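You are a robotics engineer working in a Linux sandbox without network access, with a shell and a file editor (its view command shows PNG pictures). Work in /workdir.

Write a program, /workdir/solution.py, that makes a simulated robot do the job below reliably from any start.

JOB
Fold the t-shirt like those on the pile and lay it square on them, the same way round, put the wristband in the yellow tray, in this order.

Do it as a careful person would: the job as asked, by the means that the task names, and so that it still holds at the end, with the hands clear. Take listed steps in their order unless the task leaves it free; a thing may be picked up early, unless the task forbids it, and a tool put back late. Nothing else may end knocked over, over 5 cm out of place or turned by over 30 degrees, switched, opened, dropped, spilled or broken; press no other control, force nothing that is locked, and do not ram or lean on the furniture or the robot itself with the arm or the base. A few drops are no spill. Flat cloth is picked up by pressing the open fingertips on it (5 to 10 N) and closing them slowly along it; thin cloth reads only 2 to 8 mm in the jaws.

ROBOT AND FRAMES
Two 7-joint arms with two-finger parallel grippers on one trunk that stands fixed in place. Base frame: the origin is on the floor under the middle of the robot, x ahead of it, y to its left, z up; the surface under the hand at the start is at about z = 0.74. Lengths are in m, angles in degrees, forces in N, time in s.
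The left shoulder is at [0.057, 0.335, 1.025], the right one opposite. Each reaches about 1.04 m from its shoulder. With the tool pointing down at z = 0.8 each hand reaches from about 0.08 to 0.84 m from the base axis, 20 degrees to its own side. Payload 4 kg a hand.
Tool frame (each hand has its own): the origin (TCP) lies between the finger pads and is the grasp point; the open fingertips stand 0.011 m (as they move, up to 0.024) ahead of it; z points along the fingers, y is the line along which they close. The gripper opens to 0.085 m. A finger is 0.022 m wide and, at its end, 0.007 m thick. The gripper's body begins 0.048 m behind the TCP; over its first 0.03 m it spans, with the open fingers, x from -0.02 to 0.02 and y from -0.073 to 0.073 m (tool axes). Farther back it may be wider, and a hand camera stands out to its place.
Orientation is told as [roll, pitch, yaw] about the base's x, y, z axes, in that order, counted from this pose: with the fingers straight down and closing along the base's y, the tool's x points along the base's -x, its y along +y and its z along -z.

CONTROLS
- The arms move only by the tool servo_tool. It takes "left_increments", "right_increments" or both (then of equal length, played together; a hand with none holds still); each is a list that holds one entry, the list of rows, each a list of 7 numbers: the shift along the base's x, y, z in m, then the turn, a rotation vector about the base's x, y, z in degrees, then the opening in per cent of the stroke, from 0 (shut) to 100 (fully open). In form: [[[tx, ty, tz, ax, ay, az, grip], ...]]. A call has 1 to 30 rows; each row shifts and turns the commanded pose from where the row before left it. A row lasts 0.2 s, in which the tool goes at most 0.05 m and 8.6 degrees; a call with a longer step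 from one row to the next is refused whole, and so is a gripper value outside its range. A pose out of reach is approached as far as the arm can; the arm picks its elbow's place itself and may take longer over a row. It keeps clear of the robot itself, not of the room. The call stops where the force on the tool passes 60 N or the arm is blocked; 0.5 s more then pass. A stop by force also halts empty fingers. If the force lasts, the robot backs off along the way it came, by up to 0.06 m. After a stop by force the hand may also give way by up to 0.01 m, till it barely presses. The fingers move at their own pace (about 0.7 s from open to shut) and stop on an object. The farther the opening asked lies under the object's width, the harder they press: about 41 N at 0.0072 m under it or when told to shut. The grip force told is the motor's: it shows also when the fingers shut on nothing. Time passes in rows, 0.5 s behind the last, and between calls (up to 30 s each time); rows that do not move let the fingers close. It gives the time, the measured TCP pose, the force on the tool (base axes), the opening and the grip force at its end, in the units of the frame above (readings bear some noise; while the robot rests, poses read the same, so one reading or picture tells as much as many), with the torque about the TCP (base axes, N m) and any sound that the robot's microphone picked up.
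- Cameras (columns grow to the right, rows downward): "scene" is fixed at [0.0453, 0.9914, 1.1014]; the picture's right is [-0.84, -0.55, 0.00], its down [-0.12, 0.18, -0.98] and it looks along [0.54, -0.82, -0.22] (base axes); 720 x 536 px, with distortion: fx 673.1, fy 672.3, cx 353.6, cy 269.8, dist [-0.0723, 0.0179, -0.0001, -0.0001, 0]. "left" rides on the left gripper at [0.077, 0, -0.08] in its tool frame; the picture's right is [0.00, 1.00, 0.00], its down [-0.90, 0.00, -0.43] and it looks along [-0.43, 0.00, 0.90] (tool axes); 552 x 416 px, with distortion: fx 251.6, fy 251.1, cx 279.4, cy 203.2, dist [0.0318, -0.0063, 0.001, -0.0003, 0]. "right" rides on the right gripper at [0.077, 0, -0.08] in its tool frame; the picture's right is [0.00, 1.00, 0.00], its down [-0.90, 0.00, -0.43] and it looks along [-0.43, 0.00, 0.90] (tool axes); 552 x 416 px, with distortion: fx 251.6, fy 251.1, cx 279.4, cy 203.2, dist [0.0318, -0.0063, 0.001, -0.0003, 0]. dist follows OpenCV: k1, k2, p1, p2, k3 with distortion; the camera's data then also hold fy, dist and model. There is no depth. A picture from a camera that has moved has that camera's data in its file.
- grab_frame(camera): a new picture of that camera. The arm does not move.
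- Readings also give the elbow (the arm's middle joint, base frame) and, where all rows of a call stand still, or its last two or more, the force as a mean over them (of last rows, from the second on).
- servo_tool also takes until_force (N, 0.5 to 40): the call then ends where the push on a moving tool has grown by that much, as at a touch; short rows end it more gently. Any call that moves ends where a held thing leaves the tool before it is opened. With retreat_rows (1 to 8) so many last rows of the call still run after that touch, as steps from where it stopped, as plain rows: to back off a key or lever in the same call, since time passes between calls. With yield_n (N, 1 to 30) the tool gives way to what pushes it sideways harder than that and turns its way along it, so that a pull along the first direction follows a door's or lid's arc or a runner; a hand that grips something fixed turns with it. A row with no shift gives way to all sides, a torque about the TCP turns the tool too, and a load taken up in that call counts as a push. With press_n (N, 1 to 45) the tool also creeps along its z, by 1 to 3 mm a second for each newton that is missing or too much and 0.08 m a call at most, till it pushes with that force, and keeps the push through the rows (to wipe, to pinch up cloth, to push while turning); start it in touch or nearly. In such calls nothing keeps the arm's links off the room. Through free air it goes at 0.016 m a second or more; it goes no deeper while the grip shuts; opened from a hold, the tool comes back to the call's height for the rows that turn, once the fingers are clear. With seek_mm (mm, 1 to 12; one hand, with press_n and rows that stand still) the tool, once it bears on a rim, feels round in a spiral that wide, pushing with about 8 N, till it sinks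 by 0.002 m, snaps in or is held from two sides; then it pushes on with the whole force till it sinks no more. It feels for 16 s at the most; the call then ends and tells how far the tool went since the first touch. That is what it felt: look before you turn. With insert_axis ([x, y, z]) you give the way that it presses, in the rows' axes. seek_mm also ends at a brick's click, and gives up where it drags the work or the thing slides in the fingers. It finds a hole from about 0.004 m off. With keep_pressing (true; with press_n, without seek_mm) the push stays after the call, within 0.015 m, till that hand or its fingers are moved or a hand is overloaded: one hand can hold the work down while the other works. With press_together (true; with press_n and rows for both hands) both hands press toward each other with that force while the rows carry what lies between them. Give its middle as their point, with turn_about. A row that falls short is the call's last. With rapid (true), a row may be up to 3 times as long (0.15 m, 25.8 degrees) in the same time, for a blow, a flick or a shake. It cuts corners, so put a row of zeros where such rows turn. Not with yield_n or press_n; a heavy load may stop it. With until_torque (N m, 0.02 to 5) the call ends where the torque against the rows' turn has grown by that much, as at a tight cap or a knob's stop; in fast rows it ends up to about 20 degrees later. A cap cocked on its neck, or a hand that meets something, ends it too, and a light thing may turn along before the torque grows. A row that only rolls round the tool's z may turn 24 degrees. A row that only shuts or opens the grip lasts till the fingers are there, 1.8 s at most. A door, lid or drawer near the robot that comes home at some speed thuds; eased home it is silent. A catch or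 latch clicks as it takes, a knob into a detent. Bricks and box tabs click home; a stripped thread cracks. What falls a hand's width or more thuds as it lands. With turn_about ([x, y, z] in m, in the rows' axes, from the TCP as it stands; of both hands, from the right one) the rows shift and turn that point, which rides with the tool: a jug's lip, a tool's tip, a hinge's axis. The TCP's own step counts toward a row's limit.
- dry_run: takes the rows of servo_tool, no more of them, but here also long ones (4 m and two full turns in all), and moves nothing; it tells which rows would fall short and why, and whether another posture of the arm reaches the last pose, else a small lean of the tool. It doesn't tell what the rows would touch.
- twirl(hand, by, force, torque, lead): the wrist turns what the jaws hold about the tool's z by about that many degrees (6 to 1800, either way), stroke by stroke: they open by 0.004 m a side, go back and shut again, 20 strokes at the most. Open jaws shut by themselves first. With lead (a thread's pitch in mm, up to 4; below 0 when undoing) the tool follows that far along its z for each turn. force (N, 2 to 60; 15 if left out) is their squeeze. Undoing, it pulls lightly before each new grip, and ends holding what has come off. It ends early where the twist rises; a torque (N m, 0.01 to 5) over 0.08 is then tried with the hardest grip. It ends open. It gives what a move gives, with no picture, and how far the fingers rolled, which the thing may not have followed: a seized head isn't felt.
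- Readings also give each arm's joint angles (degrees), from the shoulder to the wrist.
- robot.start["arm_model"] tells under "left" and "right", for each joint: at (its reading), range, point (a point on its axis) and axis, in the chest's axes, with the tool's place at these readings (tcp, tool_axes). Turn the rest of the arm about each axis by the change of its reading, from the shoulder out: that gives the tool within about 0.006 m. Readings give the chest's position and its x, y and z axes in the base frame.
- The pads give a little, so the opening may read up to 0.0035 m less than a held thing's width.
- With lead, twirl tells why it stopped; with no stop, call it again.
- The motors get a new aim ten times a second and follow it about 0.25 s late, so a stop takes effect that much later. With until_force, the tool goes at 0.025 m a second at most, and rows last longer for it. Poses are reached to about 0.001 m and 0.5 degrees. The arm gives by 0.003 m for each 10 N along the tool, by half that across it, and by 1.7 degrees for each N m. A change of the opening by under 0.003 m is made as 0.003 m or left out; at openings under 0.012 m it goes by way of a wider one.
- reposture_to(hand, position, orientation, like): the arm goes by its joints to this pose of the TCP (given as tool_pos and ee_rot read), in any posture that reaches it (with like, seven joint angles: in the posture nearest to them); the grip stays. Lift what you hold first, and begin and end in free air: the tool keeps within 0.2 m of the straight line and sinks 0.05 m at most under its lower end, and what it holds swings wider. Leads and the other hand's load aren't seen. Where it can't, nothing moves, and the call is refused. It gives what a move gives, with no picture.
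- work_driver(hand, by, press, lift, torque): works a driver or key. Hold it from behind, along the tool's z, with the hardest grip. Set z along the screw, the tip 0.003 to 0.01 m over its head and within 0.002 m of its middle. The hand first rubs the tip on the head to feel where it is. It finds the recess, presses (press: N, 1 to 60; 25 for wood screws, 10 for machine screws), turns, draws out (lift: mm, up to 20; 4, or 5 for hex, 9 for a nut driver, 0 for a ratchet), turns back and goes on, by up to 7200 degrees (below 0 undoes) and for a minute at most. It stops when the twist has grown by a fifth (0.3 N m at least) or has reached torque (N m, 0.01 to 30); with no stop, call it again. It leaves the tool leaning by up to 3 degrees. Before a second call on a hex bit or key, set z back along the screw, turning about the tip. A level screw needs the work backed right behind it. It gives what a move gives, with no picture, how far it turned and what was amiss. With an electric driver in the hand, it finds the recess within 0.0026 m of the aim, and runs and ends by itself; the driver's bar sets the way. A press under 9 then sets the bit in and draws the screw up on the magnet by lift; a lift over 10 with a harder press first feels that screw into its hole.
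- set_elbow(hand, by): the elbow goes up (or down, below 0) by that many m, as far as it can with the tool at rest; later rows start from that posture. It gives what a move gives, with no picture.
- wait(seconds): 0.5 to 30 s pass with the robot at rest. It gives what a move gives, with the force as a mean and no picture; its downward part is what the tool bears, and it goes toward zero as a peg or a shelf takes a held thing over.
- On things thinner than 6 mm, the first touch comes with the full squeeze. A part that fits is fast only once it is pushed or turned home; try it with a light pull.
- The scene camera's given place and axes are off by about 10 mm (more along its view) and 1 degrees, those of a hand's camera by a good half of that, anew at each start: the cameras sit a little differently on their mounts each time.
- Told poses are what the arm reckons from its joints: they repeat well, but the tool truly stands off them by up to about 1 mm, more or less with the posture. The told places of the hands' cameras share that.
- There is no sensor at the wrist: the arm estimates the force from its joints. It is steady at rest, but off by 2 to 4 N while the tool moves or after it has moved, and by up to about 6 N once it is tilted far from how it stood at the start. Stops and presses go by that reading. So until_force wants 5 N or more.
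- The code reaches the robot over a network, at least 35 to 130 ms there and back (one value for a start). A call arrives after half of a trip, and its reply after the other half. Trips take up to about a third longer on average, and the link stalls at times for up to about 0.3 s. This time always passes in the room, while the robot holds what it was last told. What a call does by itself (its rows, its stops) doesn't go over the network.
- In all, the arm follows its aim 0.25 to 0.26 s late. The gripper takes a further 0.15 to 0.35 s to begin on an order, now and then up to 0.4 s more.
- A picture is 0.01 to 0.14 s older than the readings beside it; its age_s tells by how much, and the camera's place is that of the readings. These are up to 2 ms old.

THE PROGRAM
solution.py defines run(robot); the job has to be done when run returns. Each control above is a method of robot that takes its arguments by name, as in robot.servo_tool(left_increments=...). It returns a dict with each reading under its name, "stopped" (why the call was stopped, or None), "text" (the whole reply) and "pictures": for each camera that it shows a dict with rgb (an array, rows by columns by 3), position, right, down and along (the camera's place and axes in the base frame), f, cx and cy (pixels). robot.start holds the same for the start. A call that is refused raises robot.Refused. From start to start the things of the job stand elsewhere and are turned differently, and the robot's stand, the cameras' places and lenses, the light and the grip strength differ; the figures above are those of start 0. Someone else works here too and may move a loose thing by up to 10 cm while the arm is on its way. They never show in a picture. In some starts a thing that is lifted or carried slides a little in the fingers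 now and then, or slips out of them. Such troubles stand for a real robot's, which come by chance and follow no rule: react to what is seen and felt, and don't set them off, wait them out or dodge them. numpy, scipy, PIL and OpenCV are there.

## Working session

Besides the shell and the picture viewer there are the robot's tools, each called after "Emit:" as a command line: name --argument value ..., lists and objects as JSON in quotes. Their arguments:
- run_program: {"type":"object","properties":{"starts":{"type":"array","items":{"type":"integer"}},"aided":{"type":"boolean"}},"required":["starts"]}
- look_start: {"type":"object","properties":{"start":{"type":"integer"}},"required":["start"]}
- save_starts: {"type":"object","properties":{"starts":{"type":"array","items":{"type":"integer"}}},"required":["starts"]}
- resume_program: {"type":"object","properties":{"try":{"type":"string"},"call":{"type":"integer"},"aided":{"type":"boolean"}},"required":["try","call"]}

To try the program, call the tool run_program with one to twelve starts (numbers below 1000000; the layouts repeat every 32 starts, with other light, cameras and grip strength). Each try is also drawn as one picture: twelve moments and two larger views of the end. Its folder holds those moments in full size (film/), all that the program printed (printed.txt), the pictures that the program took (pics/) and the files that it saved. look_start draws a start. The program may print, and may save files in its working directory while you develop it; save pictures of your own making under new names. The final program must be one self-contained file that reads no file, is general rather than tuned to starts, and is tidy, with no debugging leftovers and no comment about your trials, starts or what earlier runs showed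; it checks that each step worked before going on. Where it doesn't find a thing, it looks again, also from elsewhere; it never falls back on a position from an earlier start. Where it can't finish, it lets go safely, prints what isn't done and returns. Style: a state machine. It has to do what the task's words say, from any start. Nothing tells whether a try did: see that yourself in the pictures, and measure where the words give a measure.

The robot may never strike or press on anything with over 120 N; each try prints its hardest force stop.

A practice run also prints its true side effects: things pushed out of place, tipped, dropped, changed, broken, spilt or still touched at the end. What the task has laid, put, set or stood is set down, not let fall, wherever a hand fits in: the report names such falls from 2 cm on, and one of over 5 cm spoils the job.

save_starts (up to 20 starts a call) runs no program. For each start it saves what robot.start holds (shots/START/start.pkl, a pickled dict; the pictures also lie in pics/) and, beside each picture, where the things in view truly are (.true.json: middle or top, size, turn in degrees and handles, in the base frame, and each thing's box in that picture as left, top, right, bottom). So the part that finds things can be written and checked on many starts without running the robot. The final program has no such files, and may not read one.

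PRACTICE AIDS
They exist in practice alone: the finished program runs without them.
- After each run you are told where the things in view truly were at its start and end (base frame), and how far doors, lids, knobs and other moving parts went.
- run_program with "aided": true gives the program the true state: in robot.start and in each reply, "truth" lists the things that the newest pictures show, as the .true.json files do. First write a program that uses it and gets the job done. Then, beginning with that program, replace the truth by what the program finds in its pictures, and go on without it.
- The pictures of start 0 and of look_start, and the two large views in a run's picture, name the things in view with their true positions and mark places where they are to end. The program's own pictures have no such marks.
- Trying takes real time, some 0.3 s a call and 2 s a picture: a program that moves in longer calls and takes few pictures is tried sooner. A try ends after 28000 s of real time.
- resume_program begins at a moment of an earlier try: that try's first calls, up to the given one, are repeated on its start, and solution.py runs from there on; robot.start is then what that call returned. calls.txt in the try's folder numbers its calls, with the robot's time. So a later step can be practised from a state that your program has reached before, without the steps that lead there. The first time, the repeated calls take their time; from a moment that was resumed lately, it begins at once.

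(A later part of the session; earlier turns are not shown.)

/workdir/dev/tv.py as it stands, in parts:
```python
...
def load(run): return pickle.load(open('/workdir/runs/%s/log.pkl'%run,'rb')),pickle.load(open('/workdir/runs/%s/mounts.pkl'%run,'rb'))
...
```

Emit:
run_program --starts '[900,903,904,906,907,910,913,916,920,923,925,927]'

```text
start 900: the program ran to its end; ended at 236 s after 134 calls; force stops 0; side effects: none; picture: runs/039_start900/film.png
truly, at the start (base frame, m): blue antistatic t-shirt middle [0.56, 0.155, 0.741], its own corners (two of the hem, then the upper outer ends) [[0.213, -0.075, 0.697], [0.217, 0.414, 0.716], [0.756, 0.51, 0.741], [0.727, -0.214, 0.741]], the middle of its top edge [0.872, 0.143, 0.742], 100% lying open; wristband middle [0.468, 0.57, 0.75], turned -70.0 degrees; yellow tray top [0.695, -0.36, 0.744], turned -90.0 degrees; yellow tray middle [0.695, -0.36, 0.752], turned -90.0 degrees; folded blue t-shirt middle [0.429, -0.406, 0.769], turned -87.0 degrees; folded blue t-shirt middle [0.446, -0.41, 0.749], turned -90.0 degrees
truly, at the end (base frame, m): blue antistatic t-shirt middle [0.416, -0.416, 0.792], its own corners (two of the hem, then the upper outer ends) [[0.557, -0.321, 0.784], [0.59, -0.513, 0.781], [0.495, -0.437, 0.785], [0.503, -0.442, 0.802]], the middle of its top edge [0.597, -0.418, 0.781], 28% lying open; wristband middle [0.695, -0.361, 0.754], turned -151.0 degrees; yellow tray top [0.695, -0.36, 0.744], turned -90.0 degrees; folded blue t-shirt middle [0.429, -0.406, 0.769], turned -87.0 degrees; folded blue t-shirt middle [0.446, -0.41, 0.749], turned -90.0 degrees; yellow tray middle [0.695, -0.36, 0.752], turned -90.0 degrees
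The job is done.

start 903: the program ran to its end; ended at 241 s after 135 calls; force stops 0; side effects: none; picture: runs/039_start903/film.png
truly, at the start (base frame, m): blue antistatic t-shirt middle [0.55, 0.02, 0.742], its own corners (two of the hem, then the upper outer ends) [[0.183, -0.229, 0.742], [0.183, 0.269, 0.741], [0.733, 0.382, 0.742], [0.732, -0.342, 0.741]], the middle of its top edge [0.863, 0.02, 0.742], 100% lying open; wristband middle [0.648, 0.568, 0.75], turned 65.0 degrees; yellow tray top [0.645, -0.46, 0.744], turned -90.0 degrees
truly, at the end (base frame, m): blue antistatic t-shirt middle [0.368, -0.515, 0.791], its own corners (two of the hem, then the upper outer ends) [[0.514, -0.467, 0.788], [0.542, -0.632, 0.779], [0.448, -0.523, 0.784], [0.466, -0.537, 0.791]], the middle of its top edge [0.538, -0.52, 0.781], 28% lying open; wristband middle [0.648, -0.462, 0.754], turned -13.0 degrees; yellow tray top [0.645, -0.46, 0.744], turned -90.0 degrees
The job is done.

start 904: the program ran to its end; ended at 270 s after 157 calls; force stops 0; side effects: none; picture: runs/039_start904/film.png
truly, at the start (base frame, m): blue antistatic t-shirt middle [0.55, 0.02, 0.742], its own corners (two of the hem, then the upper outer ends) [[0.183, -0.229, 0.742], [0.183, 0.269, 0.741], [0.733, 0.382, 0.742], [0.732, -0.342, 0.741]], the middle of its top edge [0.863, 0.02, 0.742], 100% lying open; wristband middle [0.589, 0.403, 0.75], turned 77.0 degrees; yellow tray top [0.645, -0.46, 0.744], turned -90.0 degrees; folded blue t-shirt middle [0.373, -0.467, 0.769], turned -89.0 degrees; folded blue t-shirt middle [0.391, -0.474, 0.749], turned -92.0 degrees; yellow tray middle [0.645, -0.46, 0.752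], turned -90.0 degrees
truly, at the end (base frame, m): blue antistatic t-shirt middle [0.368, -0.467, 0.792], its own corners (two of the hem, then the upper outer ends) [[0.499, -0.387, 0.798], [0.517, -0.572, 0.786], [0.458, -0.504, 0.784], [0.477, -0.465, 0.794]], the middle of its top edge [0.55, -0.473, 0.781], 30% lying open; wristband middle [0.648, -0.461, 0.754], turned 3.0 degrees; yellow tray top [0.645, -0.46, 0.744], turned -90.0 degrees; folded blue t-shirt middle [0.373, -0.467, 0.769], turned -89.0 degrees
Setback in RELAY_BAND: a move was stopped: stopped in row 5 (left hand): the held thing left the tool; the commanded pose is now the measured one
The job is done.

start 906: the program ran to its end; ended at 235 s after 135 calls; force stops 0; side effects: none; picture: runs/039_start906/film.png
truly, at the start (base frame, m): blue antistatic t-shirt middle [0.578, 0.15, 0.742], its own corners (two of the hem, then the upper outer ends) [[0.213, -0.101, 0.742], [0.209, 0.396, 0.742], [0.758, 0.513, 0.741], [0.763, -0.21, 0.741]], the middle of its top edge [0.886, 0.152, 0.742], 100% lying open; wristband middle [0.593, 0.582, 0.75], turned 6.0 degrees; yellow tray top [0.645, -0.36, 0.744], turned -90.0 degrees; folded blue t-shirt middle [0.371, -0.42, 0.769], turned -88.0 degrees
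truly, at the end (base frame, m): blue antistatic t-shirt middle [0.357, -0.427, 0.791], its own corners (two of the hem, then the upper outer ends) [[0.506, -0.326, 0.784], [0.523, -0.503, 0.782], [0.437, -0.469, 0.793], [0.469, -0.415, 0.797]], the middle of its top edge [0.53, -0.445, 0.781], 29% lying open; wristband middle [0.645, -0.362, 0.754], turned -81.0 degrees; yellow tray top [0.645, -0.36, 0.744], turned -90.0 degrees; folded blue t-shirt middle [0.371, -0.42, 0.769], turned -88.0 degrees; yellow tray middle [0.645, -0.36, 0.752], turned -90.0 degrees; folded blue t-shirt middle [0.389, -0.426, 0.749], turned -91.0 degrees
The job is done.

start 907: the program ran to its end; ended at 268 s after 157 calls; force stops 0; side effects: none; picture: runs/039_start907/film.png
truly, at the start (base frame, m): blue antistatic t-shirt middle [0.6, 0.155, 0.742], its own corners (two of the hem, then the upper outer ends) [[0.242, -0.107, 0.742], [0.224, 0.39, 0.74], [0.769, 0.523, 0.741], [0.795, -0.201, 0.741]], the middle of its top edge [0.913, 0.166, 0.742], 100% lying open; wristband middle [0.683, 0.649, 0.75], turned -65.0 degrees; yellow tray top [0.695, -0.36, 0.744], turned -90.0 degrees; yellow tray middle [0.695, -0.36, 0.752], turned -90.0 degrees; folded blue t-shirt middle [0.427, -0.416, 0.769], turned -89.0 degrees; folded blue t-shirt middle [0.445, -0.423, 0.749], turned -91.0 degrees
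truly, at the end (base frame, m): blue antistatic t-shirt middle [0.413, -0.417, 0.792], its own corners (two of the hem, then the upper outer ends) [[0.561, -0.346, 0.785], [0.585, -0.501, 0.781], [0.503, -0.446, 0.786], [0.5, -0.429, 0.794]], the middle of its top edge [0.588, -0.411, 0.781], 28% lying open; wristband middle [0.698, -0.358, 0.754], turned -151.0 degrees; yellow tray top [0.695, -0.36, 0.744], turned -90.0 degrees; folded blue t-shirt middle [0.427, -0.416, 0.769], turned -89.0 degrees; folded blue t-shirt middle [0.445, -0.423, 0.749], turned -91.0 degrees; yellow tray middle [0.695, -0.36, 0.752], turned -90.0 degrees
Setback in PUT_BAND: a move was stopped: stopped in row 5 (right hand): the held thing left the tool; the commanded pose is now the measured one
The job is done.

start 910: the program ran to its end; ended at 281 s after 179 calls; force stops 0; side effects: none; picture: runs/039_start910/film.png
truly, at the start (base frame, m): blue antistatic t-shirt middle [0.55, 0.02, 0.742], its own corners (two of the hem, then the upper outer ends) [[0.183, -0.229, 0.742], [0.183, 0.269, 0.741], [0.733, 0.382, 0.742], [0.732, -0.342, 0.741]], the middle of its top edge [0.863, 0.02, 0.742], 100% lying open; wristband middle [0.623, 0.513, 0.75], turned -164.0 degrees; yellow tray top [0.645, -0.46, 0.744], turned -90.0 degrees; yellow tray middle [0.645, -0.46, 0.752], turned -90.0 degrees; folded blue t-shirt middle [0.377, -0.516, 0.769], turned -89.0 degrees; folded blue t-shirt middle [0.395, -0.523, 0.749], turned -91.0 degrees
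truly, at the end (base frame, m): blue antistatic t-shirt middle [0.363, -0.516, 0.792], its own corners (two of the hem, then the upper outer ends) [[0.508, -0.465, 0.793], [0.536, -0.592, 0.781], [0.449, -0.555, 0.796], [0.463, -0.493, 0.797]], the middle of its top edge [0.529, -0.518, 0.783], 28% lying open; wristband middle [0.65, -0.462, 0.754], turned 133.0 degrees; yellow tray top [0.645, -0.46, 0.744], turned -90.0 degrees
Setback in RELAY_BAND: a move was stopped: stopped in row 12 (left hand): the held thing left the tool; the commanded pose is now the measured one
Setback in RELAY_BAND: a move was stopped: stopped in row 6 (left hand): the held thing left the tool; the commanded pose is now the measured one
The job is done.

start 913: the program ran to its end; ended at 232 s after 134 calls; force stops 0; side effects: none; picture: runs/039_start913/film.png
truly, at the start (base frame, m): blue antistatic t-shirt middle [0.566, 0.114, 0.741], its own corners (two of the hem, then the upper outer ends) [[0.214, -0.115, 0.702], [0.216, 0.377, 0.725], [0.764, 0.468, 0.741], [0.731, -0.256, 0.741]], the middle of its top edge [0.878, 0.1, 0.742], 100% lying open; wristband middle [0.691, 0.598, 0.75], turned 48.0 degrees; yellow tray top [0.695, -0.41, 0.744], turned -90.0 degrees; folded blue t-shirt middle [0.42, -0.442, 0.769], turned -89.0 degrees
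truly, at the end (base frame, m): blue antistatic t-shirt middle [0.407, -0.446, 0.792], its own corners (two of the hem, then the upper outer ends) [[0.527, -0.384, 0.792], [0.583, -0.566, 0.789], [0.492, -0.491, 0.792], [0.501, -0.444, 0.797]], the middle of its top edge [0.576, -0.448, 0.781], 29% lying open; wristband middle [0.694, -0.409, 0.754], turned -32.0 degrees; yellow tray top [0.695, -0.41, 0.744], turned -90.0 degrees; folded blue t-shirt middle [0.42, -0.442, 0.769], turned -89.0 degrees; folded blue t-shirt middle [0.438, -0.449, 0.749], turned -92.0 degrees
The job is done.

start 916: the program ran to its end; ended at 235 s after 135 calls; force stops 0; side effects: none; picture: runs/039_start916/film.png
truly, at the start (base frame, m): blue antistatic t-shirt middle [0.552, 0.102, 0.742], its own corners (two of the hem, then the upper outer ends) [[0.188, -0.152, 0.742], [0.181, 0.346, 0.741], [0.729, 0.467, 0.741], [0.739, -0.257, 0.741]], the middle of its top edge [0.865, 0.107, 0.742], 100% lying open; wristband middle [0.466, 0.486, 0.75], turned 19.0 degrees; yellow tray top [0.645, -0.41, 0.744], turned -90.0 degrees; yellow tray middle [0.645, -0.41, 0.752], turned -90.0 degrees; folded blue t-shirt middle [0.37, -0.45, 0.769], turned -89.0 degrees; folded blue t-shirt middle [0.388, -0.458, 0.749], turned -92.0 degrees
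truly, at the end (base frame, m): blue antistatic t-shirt middle [0.359, -0.45, 0.792], its own corners (two of the hem, then the upper outer ends) [[0.518, -0.381, 0.786], [0.534, -0.557, 0.788], [0.443, -0.48, 0.784], [0.452, -0.461, 0.799]], the middle of its top edge [0.527, -0.438, 0.781], 28% lying open; wristband middle [0.647, -0.411, 0.754], turned -59.0 degrees; yellow tray top [0.645, -0.41, 0.744], turned -90.0 degrees; folded blue t-shirt middle [0.37, -0.45, 0.769], turned -89.0 degrees; yellow tray middle [0.645, -0.41, 0.752], turned -90.0 degrees; folded blue t-shirt middle [0.388, -0.458, 0.749], turned -92.0 degrees
The job is done.

start 920: the program ran to its end; ended at 231 s after 134 calls; force stops 0; side effects: none; picture: runs/039_start920/film.png
truly, at the start (base frame, m): blue antistatic t-shirt middle [0.6, 0.07, 0.742], its own corners (two of the hem, then the upper outer ends) [[0.233, -0.179, 0.742], [0.233, 0.319, 0.741], [0.783, 0.432, 0.742], [0.782, -0.292, 0.741]], the middle of its top edge [0.913, 0.07, 0.742], 100% lying open; wristband middle [0.561, 0.468, 0.75], turned -39.0 degrees; yellow tray top [0.695, -0.41, 0.744], turned -90.0 degrees
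truly, at the end (base frame, m): blue antistatic t-shirt middle [0.415, -0.48, 0.792], its own corners (two of the hem, then the upper outer ends) [[0.546, -0.419, 0.788], [0.585, -0.555, 0.783], [0.503, -0.522, 0.785], [0.502, -0.476, 0.793]], the middle of its top edge [0.589, -0.475, 0.781], 29% lying open; wristband middle [0.696, -0.409, 0.754], turned -119.0 degrees; yellow tray top [0.695, -0.41, 0.744], turned -90.0 degrees; folded blue t-shirt middle [0.426, -0.479, 0.769], turned -87.0 degrees; folded blue t-shirt middle [0.442, -0.483, 0.749], turned -90.0 degrees
The job is done.

start 923: the program ran to its end; ended at 234 s after 135 calls; force stops 0; side effects: none; picture: runs/039_start923/film.png
truly, at the start (base frame, m): blue antistatic t-shirt middle [0.55, 0.07, 0.742], its own corners (two of the hem, then the upper outer ends) [[0.183, -0.179, 0.742], [0.183, 0.319, 0.741], [0.733, 0.432, 0.742], [0.732, -0.292, 0.741]], the middle of its top edge [0.863, 0.07, 0.742], 100% lying open; wristband middle [0.666, 0.534, 0.75], turned -115.0 degrees; yellow tray top [0.645, -0.41, 0.744], turned -90.0 degrees; folded blue t-shirt middle [0.369, -0.451, 0.769], turned -89.0 degrees
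truly, at the end (base frame, m): blue antistatic t-shirt middle [0.363, -0.45, 0.792], its own corners (two of the hem, then the upper outer ends) [[0.505, -0.408, 0.791], [0.535, -0.557, 0.786], [0.448, -0.471, 0.784], [0.467, -0.457, 0.796]], the middle of its top edge [0.539, -0.446, 0.781], 28% lying open; wristband middle [0.648, -0.41, 0.754], turned 173.0 degrees; yellow tray top [0.645, -0.41, 0.744], turned -90.0 degrees; folded blue t-shirt middle [0.369, -0.451, 0.769], turned -89.0 degrees; yellow tray middle [0.645, -0.41, 0.752], turned -90.0 degrees; folded blue t-shirt middle [0.387, -0.457, 0.749], turned -91.0 degrees
The job is done.

start 925: the program ran to its end; ended at 238 s after 134 calls; force stops 0; side effects: none; picture: runs/039_start925/film.png
truly, at the start (base frame, m): blue antistatic t-shirt middle [0.588, 0.189, 0.742], its own corners (two of the hem, then the upper outer ends) [[0.221, -0.054, 0.732], [0.225, 0.443, 0.74], [0.776, 0.548, 0.742], [0.763, -0.175, 0.741]], the middle of its top edge [0.901, 0.184, 0.742], 100% lying open; wristband middle [0.629, 0.682, 0.75], turned 34.0 degrees; yellow tray top [0.695, -0.36, 0.744], turned -90.0 degrees; folded blue t-shirt middle [0.427, -0.416, 0.769], turned -89.0 degrees; folded blue t-shirt middle [0.445, -0.423, 0.749], turned -91.0 degrees
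truly, at the end (base frame, m): blue antistatic t-shirt middle [0.415, -0.423, 0.792], its own corners (two of the hem, then the upper outer ends) [[0.56, -0.355, 0.784], [0.588, -0.499, 0.782], [0.49, -0.463, 0.784], [0.495, -0.473, 0.803]], the middle of its top edge [0.588, -0.424, 0.781], 27% lying open; wristband middle [0.697, -0.364, 0.754], turned -62.0 degrees; yellow tray top [0.695, -0.36, 0.744], turned -90.0 degrees; folded blue t-shirt middle [0.427, -0.416, 0.769], turned -89.0 degrees; folded blue t-shirt middle [0.445, -0.423, 0.749], turned -91.0 degrees; yellow tray middle [0.695, -0.36, 0.752], turned -90.0 degrees
The job is done.

start 927: the program ran to its end; ended at 230 s after 134 calls; force stops 0; side effects: none; picture: runs/039_start927/film.png
truly, at the start (base frame, m): blue antistatic t-shirt middle [0.65, 0.07, 0.742], its own corners (two of the hem, then the upper outer ends) [[0.283, -0.179, 0.742], [0.283, 0.319, 0.741], [0.833, 0.432, 0.742], [0.832, -0.292, 0.741]], the middle of its top edge [0.963, 0.07, 0.742], 100% lying open; wristband middle [0.657, 0.443, 0.75], turned 71.0 degrees; yellow tray top [0.745, -0.41, 0.744], turned -90.0 degrees; folded blue t-shirt middle [0.475, -0.449, 0.769], turned -87.0 degrees; folded blue t-shirt middle [0.491, -0.453, 0.749], turned -90.0 degrees; yellow tray middle [0.745, -0.41, 0.752], turned -90.0 degrees
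truly, at the end (base frame, m): blue antistatic t-shirt middle [0.47, -0.45, 0.792], its own corners (two of the hem, then the upper outer ends) [[0.608, -0.342, 0.791], [0.633, -0.563, 0.785], [0.562, -0.477, 0.785], [0.572, -0.432, 0.791]], the middle of its top edge [0.648, -0.443, 0.781], 30% lying open; wristband middle [0.749, -0.411, 0.754], turned 6.0 degrees; yellow tray top [0.745, -0.41, 0.744], turned -90.0 degrees; folded blue t-shirt middle [0.474, -0.449, 0.769], turned -87.0 degrees; folded blue t-shirt middle [0.491, -0.453, 0.749], turned -90.0 degrees
The job is done.
```

```bash
cd /workdir; python3 dev/fin.py view/fin.png $(ls runs | grep ^039)
```

```text
900 L4  edges(front right back left)  -4  -9  +5  -1 | size L,W  +8  +8 | out L,R  +6  +5 | emblem -19 | turn +0.1 | grown 26
903 L7  edges(front right back left)  -0  -0  +0  +7 | size L,W  +0  +7 | out L,R  +9 +10 | emblem  -2 | turn +0.4 | grown 31
904 L8  edges(front right back left)  -3  -0  +9  +8 | size L,W +13  +9 | out L,R  +7  +3 | emblem -10 | turn +0.4 | grown 28
906 L10 edges(front right back left)  -5 -16  +1  +8 | size L,W  +7 +23 | out L,R  +8  +8 | emblem -18 | turn -0.4 | grown 21
907 L11 edges(front right back left)  -0  +2  +0  +5 | size L,W  +0  +3 | out L,R  +5  +4 | emblem  +0 | turn +1.6 | grown 27
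910 L14 edges(front right back left)  -7  +0  -8 +12 | size L,W  -0 +12 | out L,R  +7  +4 | emblem  -1 | turn +0.9 | grown 30
913 L17 edges(front right back left)  -6 -14  -8  +5 | size L,W  -2 +19 | out L,R  +5 +10 | emblem  -8 | turn -1.4 | grown 26
916 L20 edges(front right back left)  -6  -6  -2 +13 | size L,W  +4 +19 | out L,R +10  +9 | emblem  +5 | turn +1.1 | grown 15
920 L24 edges(front right back left)  -1  -3  -0  +7 | size L,W  +1 +10 | out L,R  +6  +3 | emblem  -2 | turn +0.4 | grown 27
923 L27 edges(front right back left)  -2  +6  +3 +11 | size L,W  +5  +6 | out L,R +14  +4 | emblem  +6 | turn +0.7 | grown 25
925 L29 edges(front right back left)  +1  +5  +2  -5 | size L,W  +1 -10 | out L,R  +3  +3 | emblem  -9 | turn -0.4 | grown 25
927 L31 edges(front right back left)  +0  -6 +10 +15 | size L,W +10 +21 | out L,R  +9  +9 | emblem  -5 | turn +1.1 | grown 31
```

View /workdir/view/fin.png

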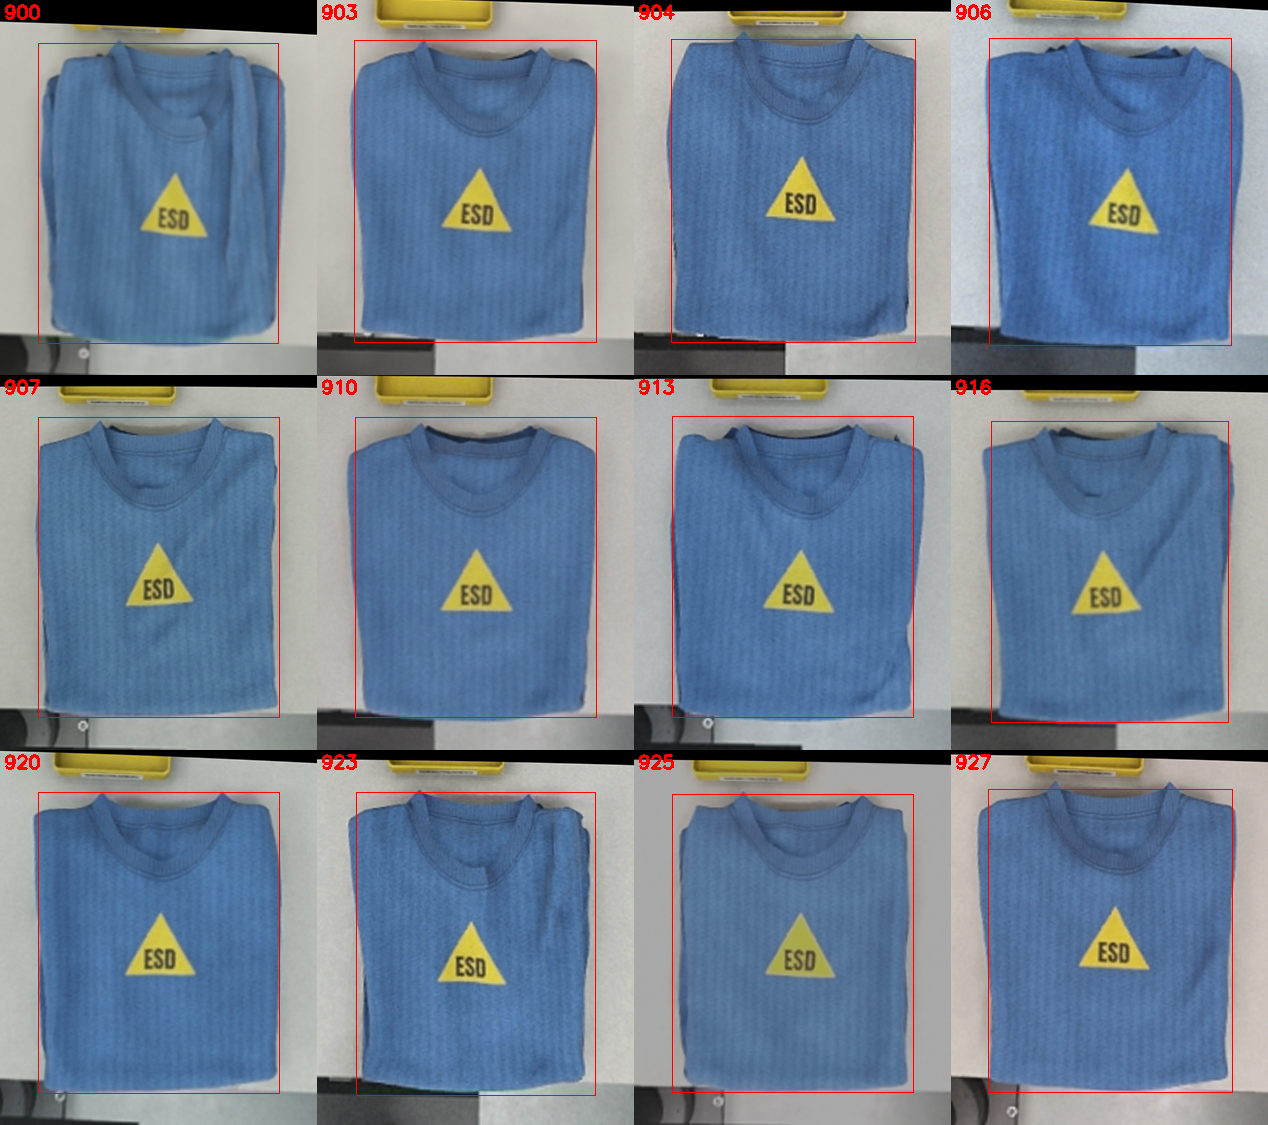

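```bash
cd /workdir; cat dev/fst.py; python3 dev/fst.py view/fst.png $(ls runs | grep ^039)
```

```text
"""fst.py out runs...: top views after turn_over and tuck_side, and the pile, from a clean run's pictures"""
import sys,os,json,pickle,glob
exec(open('/workdir/dev/tv.py').read().split("if __name__")[0])
LAY=pickle.load(open('/workdir/dev/layouts.pkl','rb')); cols=[]
def loadp(f):
    p={k:np.array(v) if isinstance(v,list) and k!='dist' else v for k,v in json.load(open(f[:-4]+'.json')).items()}
    p['rgb']=cv2.imread(f)[...,::-1].copy(); return f.split('_')[-1][:-4],p
for run in sys.argv[2:]:
    n=int(run.split('start')[1])
    pics=[loadp(f) for f in sorted(glob.glob('/workdir/runs/%s/pics/*.png'%run)) if not os.path.basename(f).startswith('000')]
    views=[View(c,p) for c,p in pics[:6]]; M={h:np.zeros(6) for h in HANDS}; top=TopView(views,M); M=calibrate(views,top.xy[top.cloths()[0]])
    col=[]
    for part,W in((pics[10:14],.56),(pics[16:20],.42)):
        c=np.mean([p['position'] for _,p in part],0); im,f=rgbtop(part,M,c[0]+.05,c[1]+(.03 if W>.5 else 0),.8,W,res=.0014)
        g=im.astype('f4'); im=np.clip((g-40)*1.6,0,255).astype('u1'); cv2.putText(im,str(n),(4,18),0,.6,(0,0,255),2); col.append(im)
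    cols.append(np.hstack(col))
cols+=[cols[0]*0]*(len(cols)%2); cv2.imwrite(sys.argv[1],np.vstack([np.hstack(cols[i:i+2]) for i in range(0,len(cols),2)]))
```

View /workdir/view/fst.png

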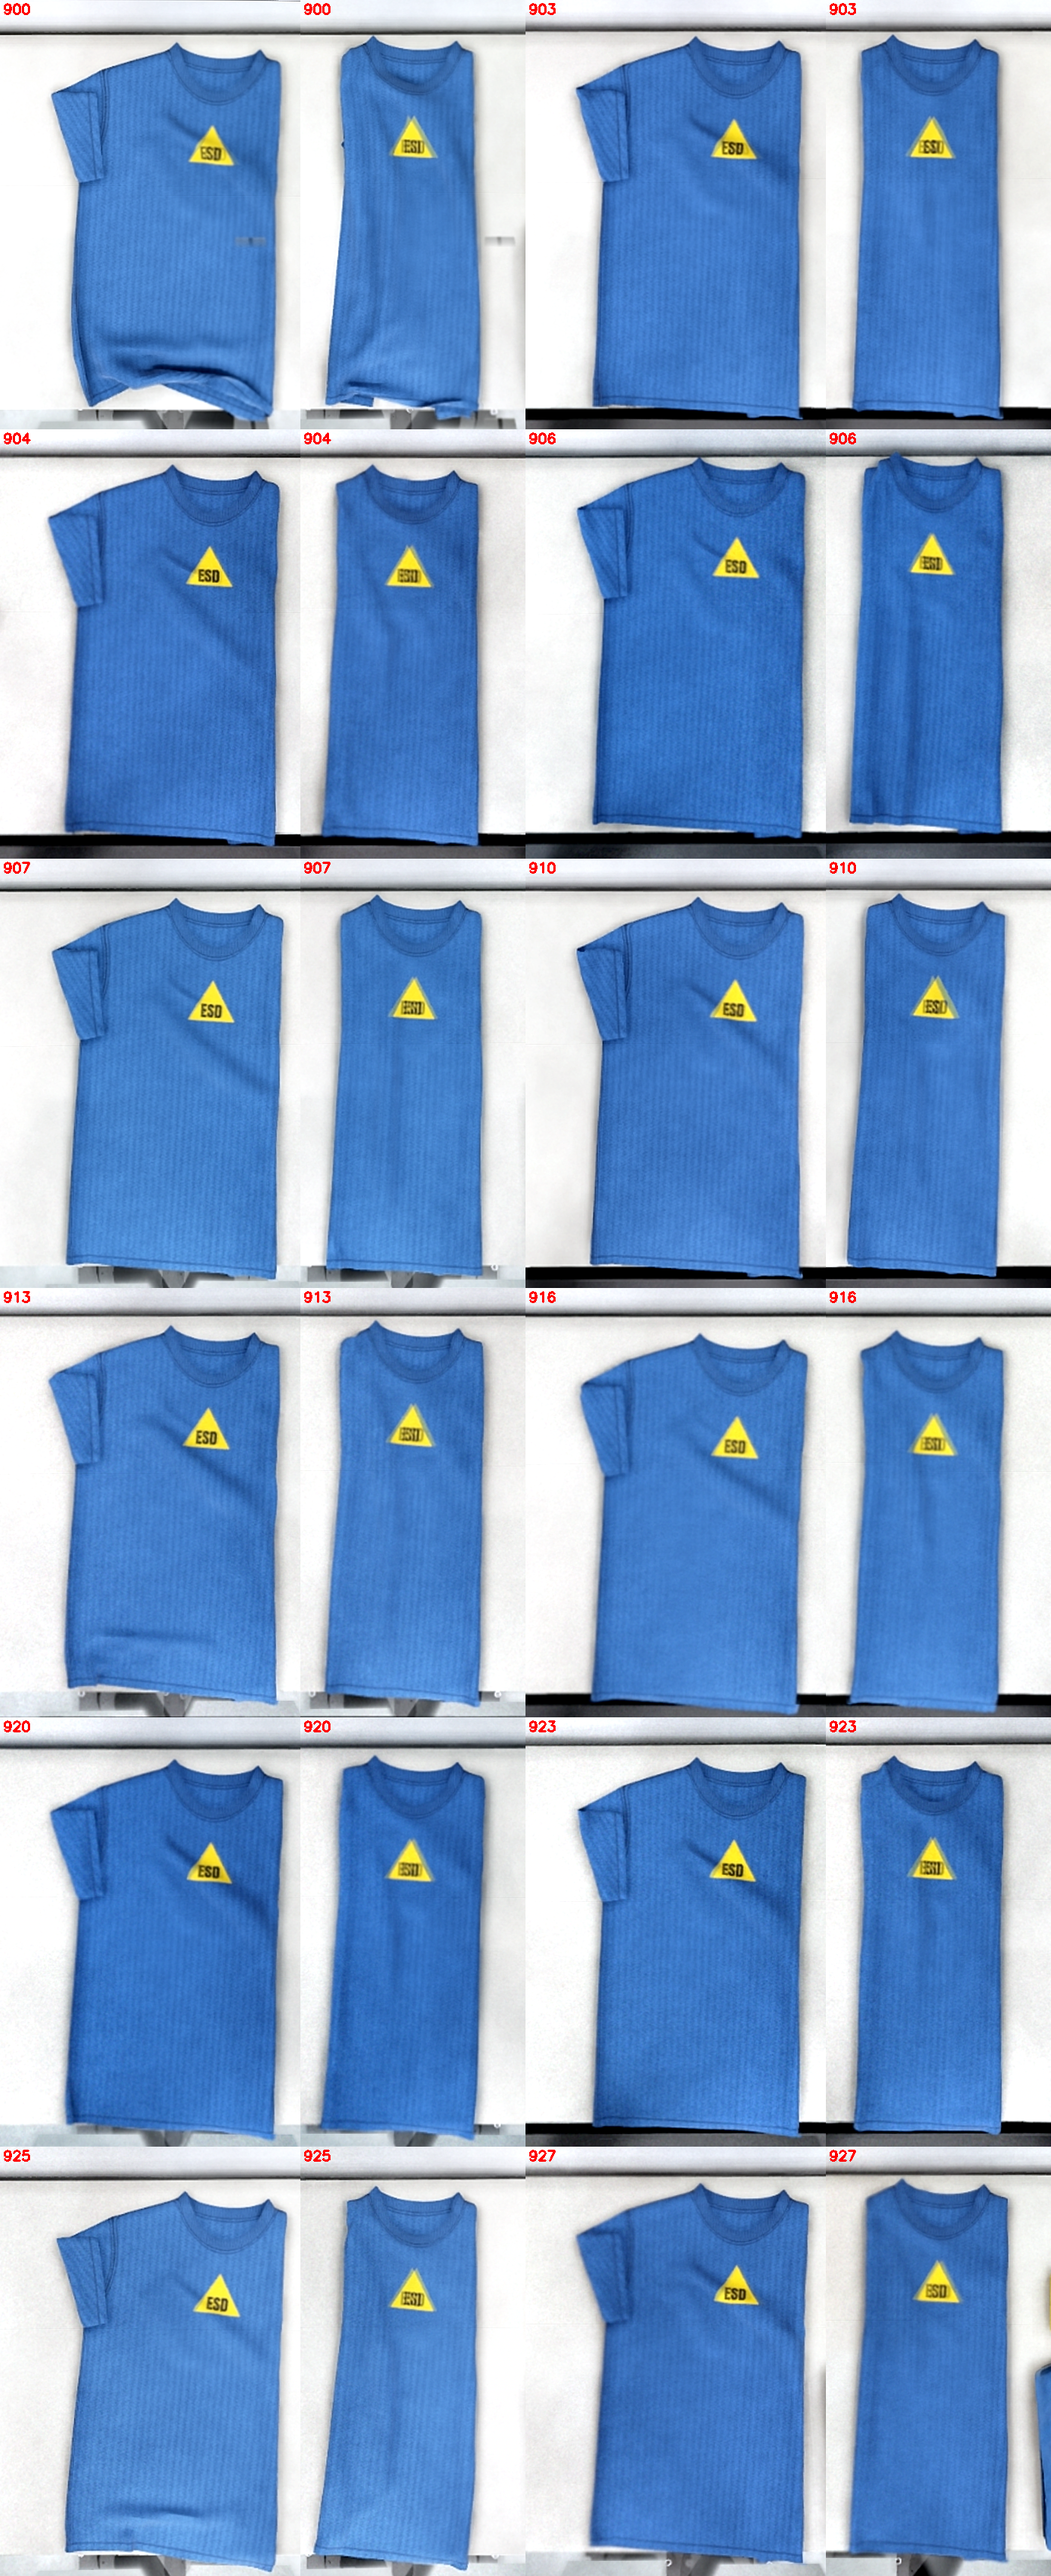

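View /workdir/runs/039_start900/film.png

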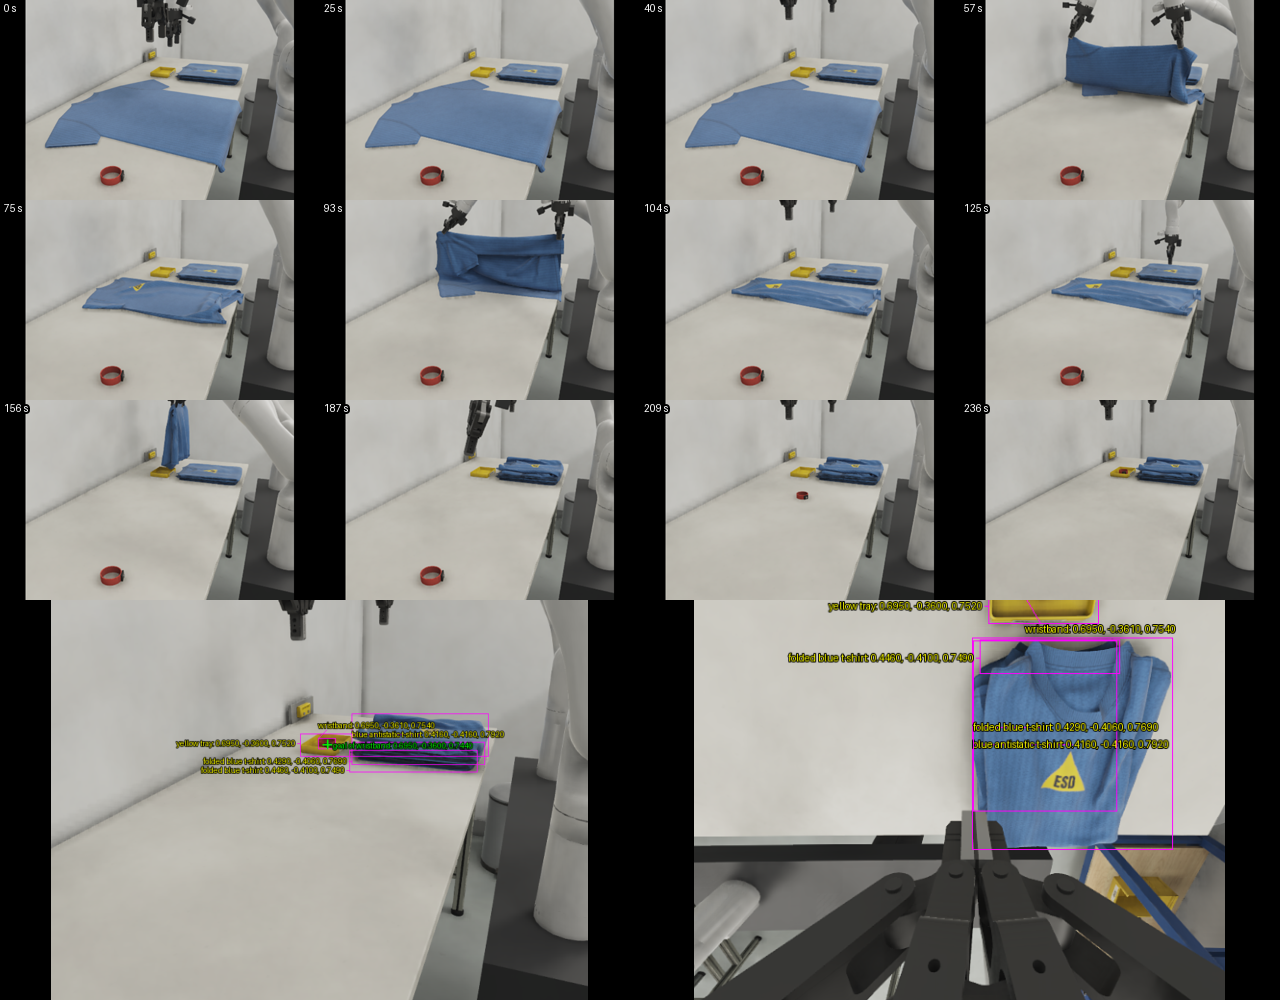

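```bash
cd /workdir && R=$(for d in $(ls runs | grep -E '^0(2[0-9]|3[0-9])_'); do n=${d##*start}; n=${n%%_*}; l=$((n%32)); if [ $l = 4 -o $l = 17 -o $l = 29 ]; then echo $d:$l; fi; done); echo $R; cat dev/tv.py | head -40; python3 - <<'EOF'
import pickle,numpy as np
L=pickle.load(open('/workdir/dev/layouts.pkl','rb'))
print([(n,round(L[n]['pile'][0]-.184-L[n]['hem'][0],3),round(L[n]['yaw'],1)) for n in range(32)])
EOF
```

```text
021_start388:4 021_start401:17 021_start413:29 023_start420:4 023_start433:17 023_start445:29 023_start452:4 023_start465:17 023_start477:29 026_start484:4 026_start497:17 026_start509:29 027_start625:17 028_start644:4 028_start657:17 031_start733:29 032_start804:4 039_start900:4 039_start913:17 039_start925:29
"""tv.py out tag runs...: calibrated top views after a step"""
import sys,pickle; sys.path.insert(0,'/workdir/dev')
exec(''.join(open('/workdir/src/'+f).read() for f in('a_head.py','b_sight.py','c_measure.py')))
def load(run): return pickle.load(open('/workdir/runs/%s/log.pkl'%run,'rb')),pickle.load(open('/workdir/runs/%s/mounts.pkl'%run,'rb'))
def rgbtop(pics,M,cx,cy,h,w,z=0.742,res=0.0016):
    xs=np.arange(cx+h/2,cx-h/2,-res)[:int(h/res)-1]; ys=np.arange(cy+w/2,cy-w/2,-res)[:int(w/res)-1]
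    P=np.stack([*np.meshgrid(xs,ys,indexing='ij'),np.full((len(xs),len(ys)),z)],-1); acc=0; tot=1e-12
    for c,p in pics:
        v=View(c,p); a,b=v.project(P,M[c]); pl,_=v.pose(M[c])
        wt=cv2.remap(cv2.blur(cv2.erode(v.free.astype('f4'),np.ones((5,5)),borderValue=0),(9,9)),a,b,cv2.INTER_LINEAR)*((pl[2]-z)/np.linalg.norm(P-pl,axis=2))**20
        im=cv2.remap(np.ascontiguousarray(p['rgb'][...,::-1]),a,b,cv2.INTER_CUBIC).astype('f4')
        im*=200/np.percentile(p['rgb'][:230].reshape(-1,3)[:,::-1],85,axis=0)
        acc=acc+wt[...,None]*im; tot=tot+wt
    im=np.clip(acc/tot[...,None],0,255).astype('u1')
    return im,(lambda q:(int(round((cy+w/2-q[1])/res)),int(round((cx+h/2-q[0])/res))))
if __name__=='__main__':
  rows=[]
  for tag in sys.argv[2].split(','):
    ims=[]
    for run in sys.argv[3:]:
        L,M=load(run); pics=[(c,p) for t,r in L if t==tag for c,p in r.get('pictures',{}).items()]
        W=0.62 if tag=='turn_over' else 0.42
        if not pics: continue
        if tag=='stack':
            if len(pics)<2: continue
            pp=pics[0][1]['position']; T=TopView([View(*pics[0])],M,0.775); m=[m for m in T.cloths() if np.linalg.norm(T.xy[m].mean(0)-pp[:2])<.15][0]; pile=Pile(T,m); c=pile.frame.at(.178,0)
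            im,f=rgbtop(pics[-1:],M,c[0],c[1],0.5,0.44,0.785,0.0012)
            cv2.polylines(im,[np.array([f(pile.frame.at(u,v)) for u,v in((-.007,-.143),(-.007,.143),(.365,.143),(.365,-.143))])],True,(0,0,255),1)
        else:
            pics=pics[-4:]; c=np.mean([p['position'] for _,p in pics],0)
            im,f=rgbtop(pics,M,c[0]+0.05,c[1]+(0.03 if W>.5 else 0),0.78,W,res=0.0018)
        cv2.putText(im,run.split('start')[1],(4,18),0,0.6,(0,0,255),2); ims.append(im)
    if ims: rows.append(np.hstack(ims))
  w=max(r.shape[1] for r in rows)
  cv2.imwrite(sys.argv[1],np.vstack([np.pad(r,((0,0),(0,w-r.shape[1]),(0,0))) for r in rows]))
[(0, np.float64(0.01), -0.1), (1, np.float64(0.01), -0.1), (2, np.float64(-0.02), 1.6), (3, np.float64(0.01), -0.1), (4, np.float64(0.052), -2.3), (5, np.float64(-0.009), -0.7), (6, np.float64(0.01), -0.1), (7, np.float64(0.01), -0.1), (8, np.float64(0.006), -0.1), (9, np.float64(-0.001), -1.9), (10, np.float64(-0.015), 0.4), (11, np.float64(0.01), 2.1), (12, np.float64(0.009), -0.1), (13, np.float64(-0.013), -2.5), (14, np.float64(0.008), -0.1), (15, np.float64(0.002), -2.1), (16, np.float64(0.008), -0.1), (17, np.float64(0.037), -2.6), (18, np.float64(0.01), -0.1), (19, np.float64(0.01), -0.1), (20, np.float64(0.001), 0.8), (21, np.float64(0.008), -0.1), (22, np.float64(0.01), -0.1), (23, np.float64(0.01), -0.1), (24, np.float64(0.009), -0.1), (25, np.float64(0.02), 2.2), (26, np.float64(0.009), 1.3), (27, np.float64(0.002), -0.1), (28, np.float64(-0.014), -1.3), (29, np.float64(0.02), -1.0), (30, np.float64(0.006), -0.1), (31, np.float64(0.008), -0.1)]
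```

```bash
cd /workdir && python3 dev/tv.py view/a.png turn_over 021_start388 023_start420 023_start452 026_start484 028_start644 && python3 dev/tv.py view/b.png turn_over 021_start401 023_start433 026_start497 027_start625 028_start657 && python3 dev/fst.py view/c.png 032_start804 039_start900 && python3 -c "
import cv2,numpy as np
I=[cv2.imread('view/%s.png'%k) for k in 'abc']; I[2]=cv2.resize(I[2],None,fx=.75,fy=.75); w=max(i.shape[1] for i in I)
cv2.imwrite('view/a.png',np.vstack([np.pad(i,((0,0),(0,w-i.shape[1]),(0,0))) for i in I]))"
```

```text
(no output)
```

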